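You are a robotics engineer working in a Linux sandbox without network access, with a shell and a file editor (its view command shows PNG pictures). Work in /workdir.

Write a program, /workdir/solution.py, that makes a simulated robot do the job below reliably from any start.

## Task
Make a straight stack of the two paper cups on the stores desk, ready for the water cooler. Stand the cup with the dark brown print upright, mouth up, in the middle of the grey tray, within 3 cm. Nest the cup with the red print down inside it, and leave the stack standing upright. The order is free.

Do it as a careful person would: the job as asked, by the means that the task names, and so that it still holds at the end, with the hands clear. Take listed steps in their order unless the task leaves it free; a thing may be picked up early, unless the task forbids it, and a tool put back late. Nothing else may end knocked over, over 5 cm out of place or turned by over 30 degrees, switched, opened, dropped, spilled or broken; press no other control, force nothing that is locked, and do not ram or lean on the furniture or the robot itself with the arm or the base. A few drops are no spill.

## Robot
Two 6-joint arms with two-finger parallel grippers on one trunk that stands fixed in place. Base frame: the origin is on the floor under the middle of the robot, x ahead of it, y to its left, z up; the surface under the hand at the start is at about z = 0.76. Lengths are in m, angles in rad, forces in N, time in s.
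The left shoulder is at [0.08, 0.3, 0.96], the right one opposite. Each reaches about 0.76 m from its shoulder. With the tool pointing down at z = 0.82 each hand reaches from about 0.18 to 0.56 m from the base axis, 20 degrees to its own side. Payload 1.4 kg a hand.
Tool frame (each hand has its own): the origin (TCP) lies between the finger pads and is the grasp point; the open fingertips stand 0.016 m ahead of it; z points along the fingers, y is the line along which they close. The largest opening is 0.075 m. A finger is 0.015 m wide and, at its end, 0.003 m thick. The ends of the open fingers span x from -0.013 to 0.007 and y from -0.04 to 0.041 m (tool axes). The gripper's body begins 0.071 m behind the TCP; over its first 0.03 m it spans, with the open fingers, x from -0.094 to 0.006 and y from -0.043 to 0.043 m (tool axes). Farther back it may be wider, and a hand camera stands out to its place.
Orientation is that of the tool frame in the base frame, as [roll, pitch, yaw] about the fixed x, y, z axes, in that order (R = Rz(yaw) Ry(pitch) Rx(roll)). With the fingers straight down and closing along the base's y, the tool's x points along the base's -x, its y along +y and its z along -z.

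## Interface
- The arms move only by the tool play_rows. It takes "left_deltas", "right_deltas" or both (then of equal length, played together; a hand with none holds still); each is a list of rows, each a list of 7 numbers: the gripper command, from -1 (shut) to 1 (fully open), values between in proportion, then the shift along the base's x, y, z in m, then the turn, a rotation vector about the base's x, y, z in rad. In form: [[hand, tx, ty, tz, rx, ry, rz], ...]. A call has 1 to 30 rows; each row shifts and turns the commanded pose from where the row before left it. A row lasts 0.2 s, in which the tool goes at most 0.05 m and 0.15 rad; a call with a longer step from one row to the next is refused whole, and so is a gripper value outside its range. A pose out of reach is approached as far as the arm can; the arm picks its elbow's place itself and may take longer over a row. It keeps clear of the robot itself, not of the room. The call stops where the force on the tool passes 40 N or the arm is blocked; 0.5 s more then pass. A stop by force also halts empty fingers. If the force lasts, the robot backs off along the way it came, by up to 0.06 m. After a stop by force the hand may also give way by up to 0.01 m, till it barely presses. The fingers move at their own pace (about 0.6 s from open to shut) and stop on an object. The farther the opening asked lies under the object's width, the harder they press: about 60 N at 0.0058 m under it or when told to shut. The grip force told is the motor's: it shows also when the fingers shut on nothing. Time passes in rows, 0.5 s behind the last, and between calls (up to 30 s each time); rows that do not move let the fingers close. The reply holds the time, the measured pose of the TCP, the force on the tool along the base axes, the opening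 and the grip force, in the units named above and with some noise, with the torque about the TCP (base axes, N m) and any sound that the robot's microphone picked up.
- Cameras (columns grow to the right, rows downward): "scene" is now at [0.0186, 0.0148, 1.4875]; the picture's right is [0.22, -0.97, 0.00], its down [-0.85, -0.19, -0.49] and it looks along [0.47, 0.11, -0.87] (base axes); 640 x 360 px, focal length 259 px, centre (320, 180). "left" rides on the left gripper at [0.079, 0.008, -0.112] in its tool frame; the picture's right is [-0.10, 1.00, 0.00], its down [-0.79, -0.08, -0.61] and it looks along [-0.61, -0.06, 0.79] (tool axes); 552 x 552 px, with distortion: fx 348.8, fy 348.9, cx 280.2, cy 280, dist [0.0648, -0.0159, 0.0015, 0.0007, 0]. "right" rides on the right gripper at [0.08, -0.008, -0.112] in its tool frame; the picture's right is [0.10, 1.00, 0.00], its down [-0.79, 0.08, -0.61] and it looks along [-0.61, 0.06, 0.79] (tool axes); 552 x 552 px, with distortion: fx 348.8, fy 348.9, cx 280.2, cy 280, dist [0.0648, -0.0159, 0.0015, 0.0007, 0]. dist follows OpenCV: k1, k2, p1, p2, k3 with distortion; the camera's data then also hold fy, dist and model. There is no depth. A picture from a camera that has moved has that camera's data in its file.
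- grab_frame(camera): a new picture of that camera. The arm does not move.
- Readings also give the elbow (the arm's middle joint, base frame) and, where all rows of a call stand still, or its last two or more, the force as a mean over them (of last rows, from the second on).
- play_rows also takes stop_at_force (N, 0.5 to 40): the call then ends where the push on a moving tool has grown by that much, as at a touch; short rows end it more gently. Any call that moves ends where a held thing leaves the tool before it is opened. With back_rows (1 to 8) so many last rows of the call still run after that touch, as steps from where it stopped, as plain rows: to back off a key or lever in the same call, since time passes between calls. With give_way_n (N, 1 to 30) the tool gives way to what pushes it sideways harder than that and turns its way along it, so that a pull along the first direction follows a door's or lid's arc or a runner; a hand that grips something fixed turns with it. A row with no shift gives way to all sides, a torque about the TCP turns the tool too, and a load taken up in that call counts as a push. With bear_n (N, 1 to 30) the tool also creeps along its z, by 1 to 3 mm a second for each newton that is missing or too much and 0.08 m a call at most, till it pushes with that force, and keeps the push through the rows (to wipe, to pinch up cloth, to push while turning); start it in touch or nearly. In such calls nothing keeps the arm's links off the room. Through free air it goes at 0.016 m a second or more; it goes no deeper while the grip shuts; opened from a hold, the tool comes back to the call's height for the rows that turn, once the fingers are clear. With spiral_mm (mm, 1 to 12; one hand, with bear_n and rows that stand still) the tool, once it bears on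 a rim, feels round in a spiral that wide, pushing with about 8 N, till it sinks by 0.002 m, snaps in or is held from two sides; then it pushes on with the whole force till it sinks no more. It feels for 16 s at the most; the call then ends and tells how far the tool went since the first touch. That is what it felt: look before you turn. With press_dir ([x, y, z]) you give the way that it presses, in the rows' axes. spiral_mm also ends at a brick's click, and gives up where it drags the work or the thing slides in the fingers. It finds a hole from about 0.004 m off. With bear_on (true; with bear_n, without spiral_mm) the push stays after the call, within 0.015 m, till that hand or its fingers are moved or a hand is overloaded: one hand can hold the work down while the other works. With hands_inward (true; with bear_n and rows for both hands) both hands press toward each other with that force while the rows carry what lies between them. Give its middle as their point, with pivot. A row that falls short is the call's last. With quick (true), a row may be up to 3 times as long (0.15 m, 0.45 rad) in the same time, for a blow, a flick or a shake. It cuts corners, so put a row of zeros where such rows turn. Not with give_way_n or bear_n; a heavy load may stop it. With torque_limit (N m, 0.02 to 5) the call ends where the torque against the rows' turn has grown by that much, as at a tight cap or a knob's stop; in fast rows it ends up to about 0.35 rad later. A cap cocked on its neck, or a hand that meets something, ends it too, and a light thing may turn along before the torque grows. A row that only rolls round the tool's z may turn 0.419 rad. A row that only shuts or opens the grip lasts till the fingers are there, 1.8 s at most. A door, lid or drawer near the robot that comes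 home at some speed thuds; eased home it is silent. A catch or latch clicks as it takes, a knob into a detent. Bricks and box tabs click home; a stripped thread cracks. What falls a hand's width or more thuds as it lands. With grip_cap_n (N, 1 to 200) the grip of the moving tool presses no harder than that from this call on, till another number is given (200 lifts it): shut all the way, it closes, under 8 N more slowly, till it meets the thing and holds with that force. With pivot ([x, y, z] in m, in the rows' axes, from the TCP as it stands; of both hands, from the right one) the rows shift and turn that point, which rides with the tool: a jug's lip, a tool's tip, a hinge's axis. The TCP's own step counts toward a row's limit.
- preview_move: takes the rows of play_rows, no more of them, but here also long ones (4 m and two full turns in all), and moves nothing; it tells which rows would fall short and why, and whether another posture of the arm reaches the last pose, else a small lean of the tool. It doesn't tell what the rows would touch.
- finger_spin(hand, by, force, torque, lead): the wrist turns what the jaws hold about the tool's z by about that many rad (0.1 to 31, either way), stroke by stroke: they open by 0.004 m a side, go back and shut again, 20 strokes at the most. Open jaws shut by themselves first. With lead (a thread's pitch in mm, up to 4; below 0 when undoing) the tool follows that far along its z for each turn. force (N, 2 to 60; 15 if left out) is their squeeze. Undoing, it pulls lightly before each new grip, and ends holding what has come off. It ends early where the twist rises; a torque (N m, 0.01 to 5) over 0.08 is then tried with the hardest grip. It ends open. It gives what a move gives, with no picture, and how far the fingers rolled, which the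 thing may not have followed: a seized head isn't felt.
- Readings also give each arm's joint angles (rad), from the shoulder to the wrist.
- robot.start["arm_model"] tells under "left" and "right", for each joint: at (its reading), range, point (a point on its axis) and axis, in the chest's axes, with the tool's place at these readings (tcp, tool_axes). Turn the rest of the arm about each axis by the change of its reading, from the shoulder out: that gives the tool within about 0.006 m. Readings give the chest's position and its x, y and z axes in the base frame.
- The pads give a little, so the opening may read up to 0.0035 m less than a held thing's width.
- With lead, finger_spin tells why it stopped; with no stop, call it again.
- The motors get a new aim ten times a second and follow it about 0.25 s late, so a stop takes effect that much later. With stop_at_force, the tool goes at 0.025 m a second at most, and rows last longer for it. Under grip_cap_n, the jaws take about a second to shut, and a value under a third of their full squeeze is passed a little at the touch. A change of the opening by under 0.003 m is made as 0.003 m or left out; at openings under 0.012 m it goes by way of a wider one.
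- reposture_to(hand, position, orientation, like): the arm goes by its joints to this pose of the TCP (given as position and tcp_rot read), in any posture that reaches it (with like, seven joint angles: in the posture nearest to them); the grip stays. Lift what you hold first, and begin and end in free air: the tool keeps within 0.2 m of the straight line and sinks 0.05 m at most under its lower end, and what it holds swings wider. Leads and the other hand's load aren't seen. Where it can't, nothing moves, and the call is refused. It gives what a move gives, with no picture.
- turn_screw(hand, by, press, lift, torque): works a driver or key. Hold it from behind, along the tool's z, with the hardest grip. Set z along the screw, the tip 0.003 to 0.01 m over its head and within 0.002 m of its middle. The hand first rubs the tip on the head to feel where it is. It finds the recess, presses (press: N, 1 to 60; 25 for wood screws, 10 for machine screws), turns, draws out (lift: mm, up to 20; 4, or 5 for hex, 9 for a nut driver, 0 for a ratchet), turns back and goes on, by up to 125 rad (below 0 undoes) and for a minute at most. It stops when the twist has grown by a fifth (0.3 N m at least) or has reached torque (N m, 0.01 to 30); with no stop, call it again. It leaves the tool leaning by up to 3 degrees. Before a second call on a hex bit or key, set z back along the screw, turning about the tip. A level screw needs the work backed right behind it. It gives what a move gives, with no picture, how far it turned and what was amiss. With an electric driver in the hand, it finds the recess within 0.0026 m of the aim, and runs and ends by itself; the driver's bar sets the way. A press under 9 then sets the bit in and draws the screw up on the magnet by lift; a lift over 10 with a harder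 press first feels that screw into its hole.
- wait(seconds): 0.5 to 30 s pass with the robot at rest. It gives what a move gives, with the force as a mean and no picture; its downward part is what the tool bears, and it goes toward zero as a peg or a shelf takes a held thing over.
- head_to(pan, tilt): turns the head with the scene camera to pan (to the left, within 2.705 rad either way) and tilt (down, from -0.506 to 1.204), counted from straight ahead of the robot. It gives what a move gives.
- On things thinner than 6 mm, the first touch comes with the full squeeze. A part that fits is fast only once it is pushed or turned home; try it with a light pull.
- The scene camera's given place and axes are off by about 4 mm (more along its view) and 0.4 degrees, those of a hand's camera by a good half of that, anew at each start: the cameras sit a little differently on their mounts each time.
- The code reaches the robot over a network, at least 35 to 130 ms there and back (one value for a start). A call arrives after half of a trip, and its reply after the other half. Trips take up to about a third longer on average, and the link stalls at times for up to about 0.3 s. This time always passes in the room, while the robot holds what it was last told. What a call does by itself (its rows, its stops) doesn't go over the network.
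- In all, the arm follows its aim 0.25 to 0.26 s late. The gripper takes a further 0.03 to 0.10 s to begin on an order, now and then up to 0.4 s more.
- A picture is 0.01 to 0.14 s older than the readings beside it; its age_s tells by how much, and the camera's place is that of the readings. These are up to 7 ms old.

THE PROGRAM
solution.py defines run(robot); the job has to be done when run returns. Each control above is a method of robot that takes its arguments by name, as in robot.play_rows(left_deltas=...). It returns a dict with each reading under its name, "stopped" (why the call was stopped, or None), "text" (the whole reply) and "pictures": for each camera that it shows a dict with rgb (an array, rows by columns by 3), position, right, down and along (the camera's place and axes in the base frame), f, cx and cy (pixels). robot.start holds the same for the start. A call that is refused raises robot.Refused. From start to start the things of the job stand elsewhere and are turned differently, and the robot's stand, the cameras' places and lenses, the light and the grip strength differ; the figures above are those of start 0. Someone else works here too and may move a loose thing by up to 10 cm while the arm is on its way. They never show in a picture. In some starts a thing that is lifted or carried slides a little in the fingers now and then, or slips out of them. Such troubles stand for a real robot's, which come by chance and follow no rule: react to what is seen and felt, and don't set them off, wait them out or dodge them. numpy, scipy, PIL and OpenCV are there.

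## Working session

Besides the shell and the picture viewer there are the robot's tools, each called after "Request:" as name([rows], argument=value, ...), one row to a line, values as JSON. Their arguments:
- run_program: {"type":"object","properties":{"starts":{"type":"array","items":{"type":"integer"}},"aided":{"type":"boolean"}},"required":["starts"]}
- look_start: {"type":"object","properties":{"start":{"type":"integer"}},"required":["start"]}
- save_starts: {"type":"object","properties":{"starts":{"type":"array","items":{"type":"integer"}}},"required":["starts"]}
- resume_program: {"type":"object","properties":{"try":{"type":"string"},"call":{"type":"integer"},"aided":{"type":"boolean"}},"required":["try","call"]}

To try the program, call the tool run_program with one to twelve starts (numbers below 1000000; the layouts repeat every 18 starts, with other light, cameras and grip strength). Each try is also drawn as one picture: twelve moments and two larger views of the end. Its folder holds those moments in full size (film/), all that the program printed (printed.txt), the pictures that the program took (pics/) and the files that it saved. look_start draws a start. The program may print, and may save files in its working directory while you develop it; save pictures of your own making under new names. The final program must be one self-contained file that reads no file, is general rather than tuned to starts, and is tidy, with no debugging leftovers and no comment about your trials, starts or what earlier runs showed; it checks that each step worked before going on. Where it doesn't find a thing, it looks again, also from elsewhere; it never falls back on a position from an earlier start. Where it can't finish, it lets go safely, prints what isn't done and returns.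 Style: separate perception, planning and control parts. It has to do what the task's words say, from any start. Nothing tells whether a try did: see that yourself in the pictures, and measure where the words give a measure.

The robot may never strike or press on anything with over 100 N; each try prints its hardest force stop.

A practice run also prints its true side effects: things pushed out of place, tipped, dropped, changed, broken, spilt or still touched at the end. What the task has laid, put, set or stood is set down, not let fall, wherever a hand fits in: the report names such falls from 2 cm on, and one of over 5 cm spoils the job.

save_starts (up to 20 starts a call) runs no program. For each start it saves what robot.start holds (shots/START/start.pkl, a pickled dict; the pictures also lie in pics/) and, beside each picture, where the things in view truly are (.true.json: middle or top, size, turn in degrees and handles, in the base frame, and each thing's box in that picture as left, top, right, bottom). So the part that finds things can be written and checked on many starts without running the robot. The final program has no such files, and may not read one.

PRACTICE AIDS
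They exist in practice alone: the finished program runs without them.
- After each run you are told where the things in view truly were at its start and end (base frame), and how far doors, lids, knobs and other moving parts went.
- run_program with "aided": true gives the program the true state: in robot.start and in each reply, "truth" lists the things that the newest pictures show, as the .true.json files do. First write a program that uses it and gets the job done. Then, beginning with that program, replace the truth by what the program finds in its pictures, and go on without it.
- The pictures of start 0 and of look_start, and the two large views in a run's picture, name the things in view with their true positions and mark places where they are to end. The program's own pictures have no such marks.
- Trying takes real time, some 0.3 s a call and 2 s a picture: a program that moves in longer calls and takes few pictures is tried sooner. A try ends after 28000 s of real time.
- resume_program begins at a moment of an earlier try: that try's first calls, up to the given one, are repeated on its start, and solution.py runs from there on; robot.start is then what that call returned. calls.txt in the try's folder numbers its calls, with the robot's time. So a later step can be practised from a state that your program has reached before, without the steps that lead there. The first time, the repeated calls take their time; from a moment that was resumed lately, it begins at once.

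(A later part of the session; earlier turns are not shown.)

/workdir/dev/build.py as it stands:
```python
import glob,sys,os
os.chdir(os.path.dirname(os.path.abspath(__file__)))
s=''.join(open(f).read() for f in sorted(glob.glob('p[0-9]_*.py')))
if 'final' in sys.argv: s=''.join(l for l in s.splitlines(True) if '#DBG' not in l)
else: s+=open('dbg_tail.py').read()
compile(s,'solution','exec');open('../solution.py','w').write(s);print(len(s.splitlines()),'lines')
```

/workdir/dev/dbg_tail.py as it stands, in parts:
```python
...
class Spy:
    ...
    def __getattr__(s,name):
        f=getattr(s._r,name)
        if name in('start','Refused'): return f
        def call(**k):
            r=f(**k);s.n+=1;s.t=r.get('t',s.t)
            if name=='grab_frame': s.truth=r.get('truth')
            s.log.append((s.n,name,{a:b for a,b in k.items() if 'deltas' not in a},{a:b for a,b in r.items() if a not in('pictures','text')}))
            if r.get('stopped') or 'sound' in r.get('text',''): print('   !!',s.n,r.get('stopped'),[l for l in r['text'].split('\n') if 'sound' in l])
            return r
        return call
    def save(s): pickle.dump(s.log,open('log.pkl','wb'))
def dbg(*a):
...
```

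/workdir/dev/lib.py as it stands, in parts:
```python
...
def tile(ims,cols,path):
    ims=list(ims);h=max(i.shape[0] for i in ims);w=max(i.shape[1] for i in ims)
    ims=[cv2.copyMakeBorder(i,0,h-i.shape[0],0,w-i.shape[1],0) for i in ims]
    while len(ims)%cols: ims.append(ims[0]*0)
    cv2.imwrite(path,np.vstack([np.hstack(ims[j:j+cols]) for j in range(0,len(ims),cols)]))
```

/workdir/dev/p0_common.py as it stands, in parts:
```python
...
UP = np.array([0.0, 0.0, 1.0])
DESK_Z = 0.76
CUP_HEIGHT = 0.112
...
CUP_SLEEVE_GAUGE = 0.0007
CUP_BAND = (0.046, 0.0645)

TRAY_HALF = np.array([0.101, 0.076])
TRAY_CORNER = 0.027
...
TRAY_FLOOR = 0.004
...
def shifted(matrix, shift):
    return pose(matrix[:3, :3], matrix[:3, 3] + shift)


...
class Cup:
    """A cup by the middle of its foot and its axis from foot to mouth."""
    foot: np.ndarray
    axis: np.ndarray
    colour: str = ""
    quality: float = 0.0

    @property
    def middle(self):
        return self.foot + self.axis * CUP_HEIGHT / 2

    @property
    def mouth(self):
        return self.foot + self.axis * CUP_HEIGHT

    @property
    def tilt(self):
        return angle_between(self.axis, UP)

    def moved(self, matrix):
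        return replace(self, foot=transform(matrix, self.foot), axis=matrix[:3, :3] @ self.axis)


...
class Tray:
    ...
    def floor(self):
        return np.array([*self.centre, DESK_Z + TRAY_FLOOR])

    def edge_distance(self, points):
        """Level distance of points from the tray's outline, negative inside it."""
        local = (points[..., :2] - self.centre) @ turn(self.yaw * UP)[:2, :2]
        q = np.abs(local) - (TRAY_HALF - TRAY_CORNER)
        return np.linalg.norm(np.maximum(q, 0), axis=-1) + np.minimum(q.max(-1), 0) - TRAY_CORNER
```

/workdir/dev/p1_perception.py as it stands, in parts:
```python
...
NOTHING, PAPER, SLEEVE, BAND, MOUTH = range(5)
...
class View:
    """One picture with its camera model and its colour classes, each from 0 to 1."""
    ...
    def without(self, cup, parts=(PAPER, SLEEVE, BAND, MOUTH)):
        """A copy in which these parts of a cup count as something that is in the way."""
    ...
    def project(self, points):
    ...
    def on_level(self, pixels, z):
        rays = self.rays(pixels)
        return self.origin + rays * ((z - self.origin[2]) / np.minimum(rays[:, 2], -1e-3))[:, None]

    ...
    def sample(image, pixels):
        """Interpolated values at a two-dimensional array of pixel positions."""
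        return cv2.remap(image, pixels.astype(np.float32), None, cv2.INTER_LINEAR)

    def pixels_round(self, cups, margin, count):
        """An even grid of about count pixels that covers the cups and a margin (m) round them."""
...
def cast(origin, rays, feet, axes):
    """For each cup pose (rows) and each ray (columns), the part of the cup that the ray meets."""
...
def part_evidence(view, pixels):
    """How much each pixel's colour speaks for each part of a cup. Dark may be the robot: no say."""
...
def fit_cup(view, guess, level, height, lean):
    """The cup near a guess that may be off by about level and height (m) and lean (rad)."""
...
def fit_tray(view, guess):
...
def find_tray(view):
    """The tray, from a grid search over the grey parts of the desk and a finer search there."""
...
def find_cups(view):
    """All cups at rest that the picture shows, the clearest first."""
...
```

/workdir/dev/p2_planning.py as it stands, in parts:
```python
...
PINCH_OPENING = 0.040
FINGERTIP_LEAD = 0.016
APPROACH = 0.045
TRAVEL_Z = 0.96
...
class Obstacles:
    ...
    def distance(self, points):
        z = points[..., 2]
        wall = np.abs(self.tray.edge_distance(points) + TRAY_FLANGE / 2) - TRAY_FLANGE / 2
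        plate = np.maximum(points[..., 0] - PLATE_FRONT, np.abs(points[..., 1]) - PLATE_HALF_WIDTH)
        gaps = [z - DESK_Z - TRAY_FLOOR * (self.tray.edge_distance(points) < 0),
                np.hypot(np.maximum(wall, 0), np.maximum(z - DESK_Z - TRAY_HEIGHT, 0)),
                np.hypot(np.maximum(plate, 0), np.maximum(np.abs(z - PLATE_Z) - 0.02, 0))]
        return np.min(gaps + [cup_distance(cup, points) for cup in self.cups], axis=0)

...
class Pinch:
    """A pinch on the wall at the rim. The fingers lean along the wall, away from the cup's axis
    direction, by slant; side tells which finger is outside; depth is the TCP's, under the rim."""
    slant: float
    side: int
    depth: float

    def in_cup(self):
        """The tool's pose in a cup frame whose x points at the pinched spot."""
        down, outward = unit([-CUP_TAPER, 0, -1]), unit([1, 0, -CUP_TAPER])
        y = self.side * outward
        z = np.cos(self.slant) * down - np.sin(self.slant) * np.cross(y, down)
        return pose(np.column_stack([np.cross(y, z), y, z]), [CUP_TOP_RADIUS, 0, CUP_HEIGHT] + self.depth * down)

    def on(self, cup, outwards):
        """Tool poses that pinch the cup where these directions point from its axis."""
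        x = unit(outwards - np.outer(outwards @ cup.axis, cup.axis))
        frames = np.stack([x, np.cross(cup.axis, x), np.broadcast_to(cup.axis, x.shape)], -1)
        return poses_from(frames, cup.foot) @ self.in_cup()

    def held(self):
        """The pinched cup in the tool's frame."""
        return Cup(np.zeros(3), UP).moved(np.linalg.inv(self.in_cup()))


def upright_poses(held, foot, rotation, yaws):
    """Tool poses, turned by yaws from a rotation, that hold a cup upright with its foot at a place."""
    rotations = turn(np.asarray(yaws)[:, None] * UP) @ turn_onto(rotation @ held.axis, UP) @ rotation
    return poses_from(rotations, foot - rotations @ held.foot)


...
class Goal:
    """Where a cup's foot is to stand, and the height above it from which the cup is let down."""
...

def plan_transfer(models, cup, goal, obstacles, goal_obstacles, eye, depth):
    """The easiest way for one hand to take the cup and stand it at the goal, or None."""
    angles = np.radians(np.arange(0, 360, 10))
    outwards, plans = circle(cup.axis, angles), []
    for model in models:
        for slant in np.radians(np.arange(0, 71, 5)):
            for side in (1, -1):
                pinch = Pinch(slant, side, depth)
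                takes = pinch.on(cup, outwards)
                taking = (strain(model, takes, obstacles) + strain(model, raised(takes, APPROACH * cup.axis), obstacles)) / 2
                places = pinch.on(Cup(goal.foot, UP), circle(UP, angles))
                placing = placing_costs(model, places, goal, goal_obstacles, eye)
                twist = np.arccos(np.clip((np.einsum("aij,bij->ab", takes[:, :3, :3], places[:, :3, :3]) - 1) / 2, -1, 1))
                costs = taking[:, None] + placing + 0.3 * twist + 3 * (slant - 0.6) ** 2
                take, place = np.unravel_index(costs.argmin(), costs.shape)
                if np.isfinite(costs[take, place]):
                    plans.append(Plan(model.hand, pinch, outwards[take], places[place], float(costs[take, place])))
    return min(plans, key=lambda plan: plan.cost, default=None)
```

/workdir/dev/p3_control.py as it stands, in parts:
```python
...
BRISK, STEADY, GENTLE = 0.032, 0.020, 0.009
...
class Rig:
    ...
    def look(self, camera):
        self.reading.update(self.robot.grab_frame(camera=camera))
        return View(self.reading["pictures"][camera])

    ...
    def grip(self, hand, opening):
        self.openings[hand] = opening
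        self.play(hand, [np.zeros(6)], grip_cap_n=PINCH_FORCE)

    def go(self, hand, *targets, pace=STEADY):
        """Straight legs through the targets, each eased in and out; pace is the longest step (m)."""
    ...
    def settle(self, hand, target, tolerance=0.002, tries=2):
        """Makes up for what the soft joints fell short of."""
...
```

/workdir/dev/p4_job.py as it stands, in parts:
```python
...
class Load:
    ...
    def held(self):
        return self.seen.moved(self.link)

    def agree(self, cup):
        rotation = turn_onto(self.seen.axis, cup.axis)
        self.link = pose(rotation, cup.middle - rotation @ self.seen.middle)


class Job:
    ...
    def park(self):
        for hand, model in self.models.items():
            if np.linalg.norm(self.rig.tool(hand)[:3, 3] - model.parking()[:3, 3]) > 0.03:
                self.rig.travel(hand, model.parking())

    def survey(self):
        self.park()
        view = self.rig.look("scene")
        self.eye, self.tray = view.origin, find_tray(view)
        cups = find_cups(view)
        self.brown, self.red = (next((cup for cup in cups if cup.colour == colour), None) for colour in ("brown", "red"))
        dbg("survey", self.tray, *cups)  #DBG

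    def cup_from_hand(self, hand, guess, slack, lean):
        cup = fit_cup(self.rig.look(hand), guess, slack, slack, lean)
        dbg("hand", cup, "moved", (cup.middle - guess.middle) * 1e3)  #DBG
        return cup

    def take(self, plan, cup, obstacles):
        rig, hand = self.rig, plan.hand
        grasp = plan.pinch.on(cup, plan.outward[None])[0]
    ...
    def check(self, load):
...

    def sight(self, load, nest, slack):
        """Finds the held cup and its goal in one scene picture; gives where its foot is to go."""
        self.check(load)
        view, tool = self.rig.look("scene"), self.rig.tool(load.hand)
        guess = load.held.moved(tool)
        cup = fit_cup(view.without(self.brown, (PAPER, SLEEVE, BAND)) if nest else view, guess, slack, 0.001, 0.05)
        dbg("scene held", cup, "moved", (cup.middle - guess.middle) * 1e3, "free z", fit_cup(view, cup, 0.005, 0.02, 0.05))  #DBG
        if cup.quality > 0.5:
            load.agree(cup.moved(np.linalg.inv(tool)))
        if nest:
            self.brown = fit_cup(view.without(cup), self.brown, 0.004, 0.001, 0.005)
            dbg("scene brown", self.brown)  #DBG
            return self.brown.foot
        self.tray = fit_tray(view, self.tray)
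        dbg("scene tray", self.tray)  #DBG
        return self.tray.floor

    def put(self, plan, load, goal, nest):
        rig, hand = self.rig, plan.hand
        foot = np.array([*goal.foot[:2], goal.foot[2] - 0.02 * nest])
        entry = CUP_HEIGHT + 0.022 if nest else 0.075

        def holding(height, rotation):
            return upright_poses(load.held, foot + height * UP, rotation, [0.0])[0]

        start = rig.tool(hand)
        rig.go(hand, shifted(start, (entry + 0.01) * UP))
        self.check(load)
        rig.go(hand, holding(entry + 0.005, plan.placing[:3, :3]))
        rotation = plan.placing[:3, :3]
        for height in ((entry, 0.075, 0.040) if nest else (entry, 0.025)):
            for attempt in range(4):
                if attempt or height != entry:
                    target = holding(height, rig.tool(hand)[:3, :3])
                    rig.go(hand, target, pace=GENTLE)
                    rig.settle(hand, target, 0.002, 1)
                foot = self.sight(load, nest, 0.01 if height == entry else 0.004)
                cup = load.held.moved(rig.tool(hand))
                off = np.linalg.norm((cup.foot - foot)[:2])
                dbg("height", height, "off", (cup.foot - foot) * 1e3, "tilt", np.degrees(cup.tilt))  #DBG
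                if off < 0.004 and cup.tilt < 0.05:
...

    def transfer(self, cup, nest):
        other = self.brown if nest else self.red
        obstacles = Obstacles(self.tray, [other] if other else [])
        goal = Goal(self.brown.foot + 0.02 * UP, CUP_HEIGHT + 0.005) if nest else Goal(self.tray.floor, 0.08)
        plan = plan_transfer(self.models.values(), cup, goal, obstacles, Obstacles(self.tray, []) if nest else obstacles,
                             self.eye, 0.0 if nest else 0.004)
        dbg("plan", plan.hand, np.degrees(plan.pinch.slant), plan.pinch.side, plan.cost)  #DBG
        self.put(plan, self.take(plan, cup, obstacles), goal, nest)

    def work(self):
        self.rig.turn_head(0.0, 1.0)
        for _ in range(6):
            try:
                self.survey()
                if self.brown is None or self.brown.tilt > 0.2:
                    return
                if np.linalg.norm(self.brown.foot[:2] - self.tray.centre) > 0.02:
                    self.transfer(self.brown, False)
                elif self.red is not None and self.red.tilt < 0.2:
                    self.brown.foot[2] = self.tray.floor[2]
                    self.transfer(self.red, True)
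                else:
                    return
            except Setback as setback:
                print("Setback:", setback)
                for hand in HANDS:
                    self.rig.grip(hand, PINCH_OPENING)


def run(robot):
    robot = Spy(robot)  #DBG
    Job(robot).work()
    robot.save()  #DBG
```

View /workdir/pics/a.png

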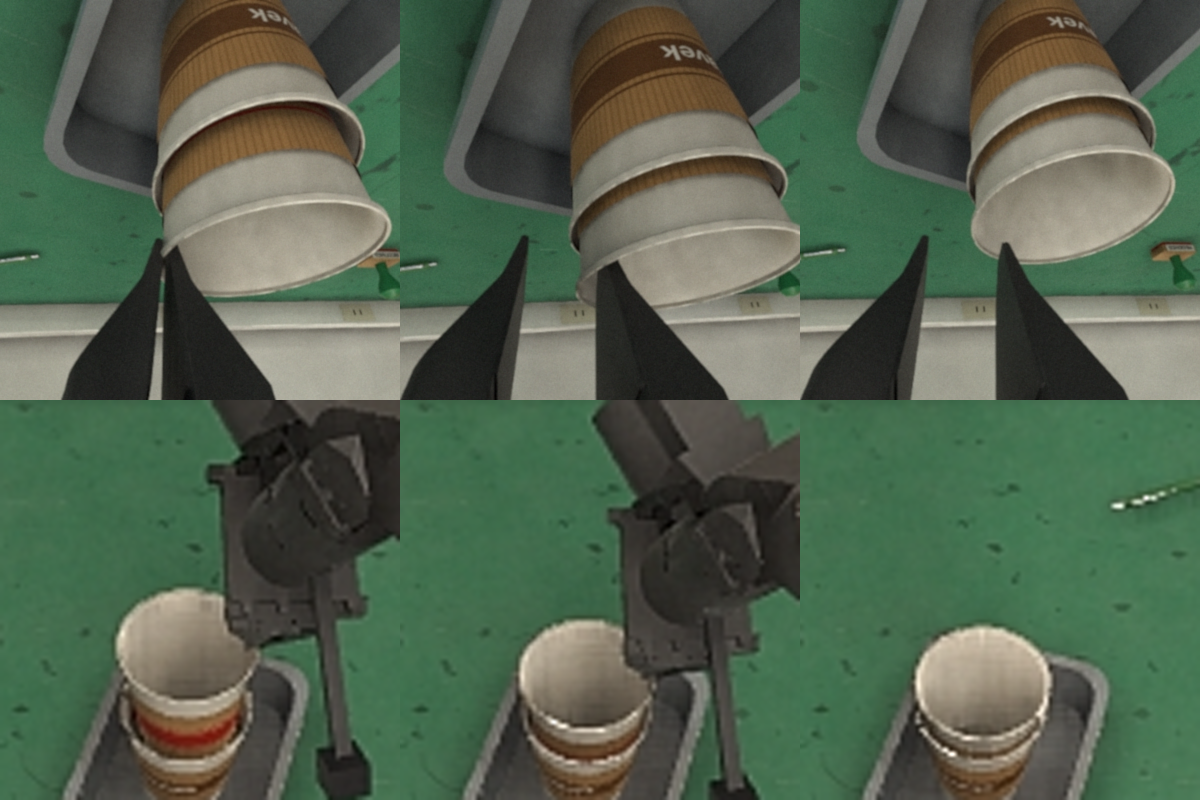

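```bash
cd /workdir/dev; python3 - <<'E'
s=open('p0_common.py').read()
s=s.replace("CUP_BAND = (0.046, 0.0645)\n","CUP_BAND = (0.046, 0.0645)\nNESTED_RISE = 0.028\n")
s=s.replace('''    def edge_distance(self, points):''','''    def support(self, point):
        """Height of what a cup stands on at a point: the tray's floor or the desk."""
        return DESK_Z + TRAY_FLOOR * (self.edge_distance(point) < 0)

    def edge_distance(self, points):''')
s=s.replace('''    def moved(self, matrix):''','''    @property
    def standing(self):
        return self.tilt < 0.12

    def moved(self, matrix):''')
open('p0_common.py','w').write(s)

s=open('p1_perception.py').read()
s+='''def fit_standing(view, guess, tray, slack):
    """A cup near the guess that stands on the desk or in the tray."""
    level = view.on_level(view.project(guess.middle[None]), tray.support(guess.foot) + CUP_HEIGHT / 2)[0]
    cup = fit_cup(view, Cup(level - UP * CUP_HEIGHT / 2, UP), slack, 0.0002, 0.002)
    return replace(cup, axis=UP)


def fit_stack(view, outer):
    """A standing cup's place, and by how much a second cup stands out of it (0 if there is none)."""
    pixels = view.pixels_round([outer, replace(outer, foot=outer.foot + CUP_HEIGHT * UP)], 0.015, 3000)
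    evidence, rays, columns = part_evidence(view, pixels), view.rays(pixels), np.arange(len(pixels))
    rises = np.concatenate([[0.0], np.arange(0.016, 0.1, 0.003)])
    foot, rise = outer.foot, 0.0
    for step in (0.005, 0.0015):
        best = -np.inf
        for trial in [foot + step * np.array([x, y, 0]) for x in range(-3, 4) for y in range(-3, 4)]:
            parts = cast(view.origin, rays, trial + rises[:, None] * UP, np.tile(UP, (len(rises), 1)))
            behind = np.isin(parts[0], (NOTHING, MOUTH)) & (parts != NOTHING)
            scores = evidence[np.where(behind, parts, parts[0]), columns].sum(1)
            if scores.max() > best:
                best, found, rise = scores.max(), trial, rises[scores.argmax()]
        foot = found
    return replace(outer, foot=foot), float(rise)


def free_spots(view, radius):
    """Places on the desk round which the picture shows nothing but bare desk."""
    x, y = np.meshgrid(np.arange(0.1, 0.75, 0.01), np.arange(-0.6, 0.6, 0.01))
    points = np.stack([x, y, np.full(x.shape, DESK_Z)], -1)
    bare = cv2.blur(view.sample(view.green, view.project(points)), (2, 2)) > 0.6
    room = 0.01 * cv2.distanceTransform(np.pad(bare, 1).astype(np.uint8), cv2.DIST_L2, 5)[1:-1, 1:-1]
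    return points[::4, ::4][room[::4, ::4] > radius]


'''
open('p1_perception.py','w').write(s)

s=open('p2_planning.py').read()
s=s.replace("side tells which finger is outside; depth is the TCP's, under the rim.","side tells which finger is outside.")
s=s.replace("    side: int\n    depth: float\n","    side: int\n").replace("+ self.depth * down)","+ PINCH_DEPTH * z)")
s=s.replace("FINGERTIP_LEAD = 0.016\n","PINCH_DEPTH = 0.009\n").replace("Pinch(slant, side, depth)","Pinch(slant, side)").replace("eye, depth):","eye):")
s=s.replace("DESK_Z - TRAY_FLOOR * (self.tray.edge_distance(points) < 0)","self.tray.support(points)")
open('p2_planning.py','w').write(s)

s=open('p4_job.py').read()
a=s.index("    def survey(self):");b=s.index("    def cup_from_hand")
s=s[:a]+'''    def survey(self):
        self.park()
        view = self.rig.look("scene")
        self.eye, self.tray = view.origin, find_tray(view)
        cups = [fit_standing(view, cup, self.tray, 0.003) if cup.standing else cup for cup in find_cups(view)]
        self.brown, self.red = (next((cup for cup in cups if cup.colour == colour), None) for colour in ("brown", "red"))
        self.rise = 0.0
        if self.brown and self.brown.standing:
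            outer, rise = fit_stack(view, self.brown)
            dbg("stack", outer, rise)  #DBG
            if rise and not self.red:
                self.brown, self.rise = outer, rise
        dbg("survey", self.tray, *cups)  #DBG

'''+s[b:]
a=s.index("    def sight(self");b=s.index("    def transfer")
s=s[:a]+'''    def sight(self, load, nest, slack):
        """Finds the held cup and its goal in one scene picture; gives where its foot is to go."""
        self.check(load)
        view, tool = self.rig.look("scene"), self.rig.tool(load.hand)
        guess = load.held.moved(tool)
        cup = fit_cup(view.without(self.brown, (PAPER, SLEEVE, BAND)) if nest else view, guess, slack, 0.0005, 0.05)
        dbg("scene held", cup, "moved", (cup.middle - guess.middle) * 1e3)  #DBG
        if cup.quality > 0.5:
            load.agree(cup.moved(np.linalg.inv(tool)))
        if nest:
            self.brown = fit_standing(view.without(cup), self.brown, self.tray, 0.004)
            dbg("scene brown", self.brown)  #DBG
            return self.brown.foot
        self.tray = fit_tray(view, self.tray)
        dbg("scene tray", self.tray)  #DBG
        if self.tray.quality < 0.4:
            self.tray = find_tray(view)
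            dbg("scene tray anew", self.tray)  #DBG
        return self.tray.floor

    def put(self, plan, load, goal, nest):
        rig, hand = self.rig, plan.hand
        foot = np.array([*goal.foot[:2], goal.foot[2] - NESTED_RISE * nest])
        entry = CUP_HEIGHT + 0.018 if nest else 0.07

        def holding(height, rotation):
            return upright_poses(load.held, foot + height * UP, rotation, [0.0])[0]

        def lower(height, tolerance=0.002):
            target = holding(height, rig.tool(hand)[:3, :3])
            rig.go(hand, target, pace=GENTLE)
            rig.settle(hand, target, tolerance, 1)

        start = rig.tool(hand)
        rig.go(hand, shifted(start, (entry + 0.018) * UP))
        self.check(load)
        rig.go(hand, holding(entry + 0.005, plan.placing[:3, :3]))
        for attempt in range(4):
            foot = self.sight(load, nest, 0.01 if attempt == 0 else 0.004)
            cup = load.held.moved(rig.tool(hand))
            off = np.linalg.norm((cup.foot - foot)[:2])
            dbg("off", (cup.foot - foot) * 1e3, "tilt", np.degrees(cup.tilt))  #DBG
            if off < (0.004 if nest else 0.008) and cup.tilt < 0.06:
                break
            lower(entry)
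        lower(0.075 if nest else 0.02)
        self.check(load)
        lower(NESTED_RISE - 0.002 if nest else -0.002)
        rig.look(hand); dbg("released", "(not yet)", load.held.moved(rig.tool(hand)), rig.reading[hand + "_force"])  #DBG
        rig.grip(hand, 0.03)
        rig.look(hand); dbg("released")  #DBG
        rig.go(hand, shifted(rig.tool(hand), 0.055 * UP))

'''+s[b:]
s=s.replace("Goal(self.brown.foot + 0.02 * UP, CUP_HEIGHT + 0.005)","Goal(self.brown.foot + NESTED_RISE * UP, CUP_HEIGHT - 0.005)").replace("self.eye, 0.0 if nest else 0.004)","self.eye)")
s=s.replace("                    self.brown.foot[2] = self.tray.floor[2]\n","")
s=s.replace('''    robot.save()  #DBG''','''    robot.save()  #DBG
    print("\\n" * 1500)  #DBG''')
open('p4_job.py','w').write(s)
s=open('dbg_tail.py').read()
s=s.replace("f=getattr(s._r,name)","f=getattr(s._r,name)").replace("s.n+=1;","s.n+=(name!='preview_move');")
open('dbg_tail.py','w').write(s)
E
sed -i '/print("\\n" \* 1500)/d' p4_job.py; python3 build.py; python3 - <<'E'
from lib import *
for f in ('039_scene','084_scene','064_scene'):
    p='../runs/004_start0/pics/'+f
    if not os.path.exists(p+'.png'): continue
    d=json.load(open(p+'.json'));d['rgb']=cv2.imread(p+'.png')[...,::-1];v=View(d);tr=find_tray(v)
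    for c in find_cups(v):
        t0=time.time();print(f,c,fit_stack(v,fit_standing(v,c,tr,0.003)),time.time()-t0)
print(len(free_spots(v,0.08)))
E
cat ../runs/004_start0/calls.txt | head -8
```

```text
1093 lines
084_scene Cup(foot=array([ 0.4031, -0.0155,  0.7601]), axis=array([-0.0016, -0.0017,  1.    ]), colour='brown', quality=0.8256655291036079) (Cup(foot=array([ 0.3995, -0.0141,  0.764 ]), axis=array([0., 0., 1.]), colour='brown', quality=0.8075558291609568), 0.030999999999999996) 0.142470121383667
064_scene Cup(foot=array([ 0.3698, -0.0156,  0.7782]), axis=array([ 0.5958, -0.0232,  0.8028]), colour='red', quality=0.7114659954227863) (Cup(foot=array([ 0.3983, -0.0192,  0.764 ]), axis=array([0., 0., 1.]), colour='brown', quality=0.6778275941136399), 0.07299999999999998) 0.15473055839538574
38
1 1.3 s head_to
2 5.5 s play_rows
3 9.5 s play_rows
4 9.7 s grab_frame
5 18.1 s play_rows
6 18.3 s grab_frame
7 19.2 s play_rows
8 20.9 s play_rows
```

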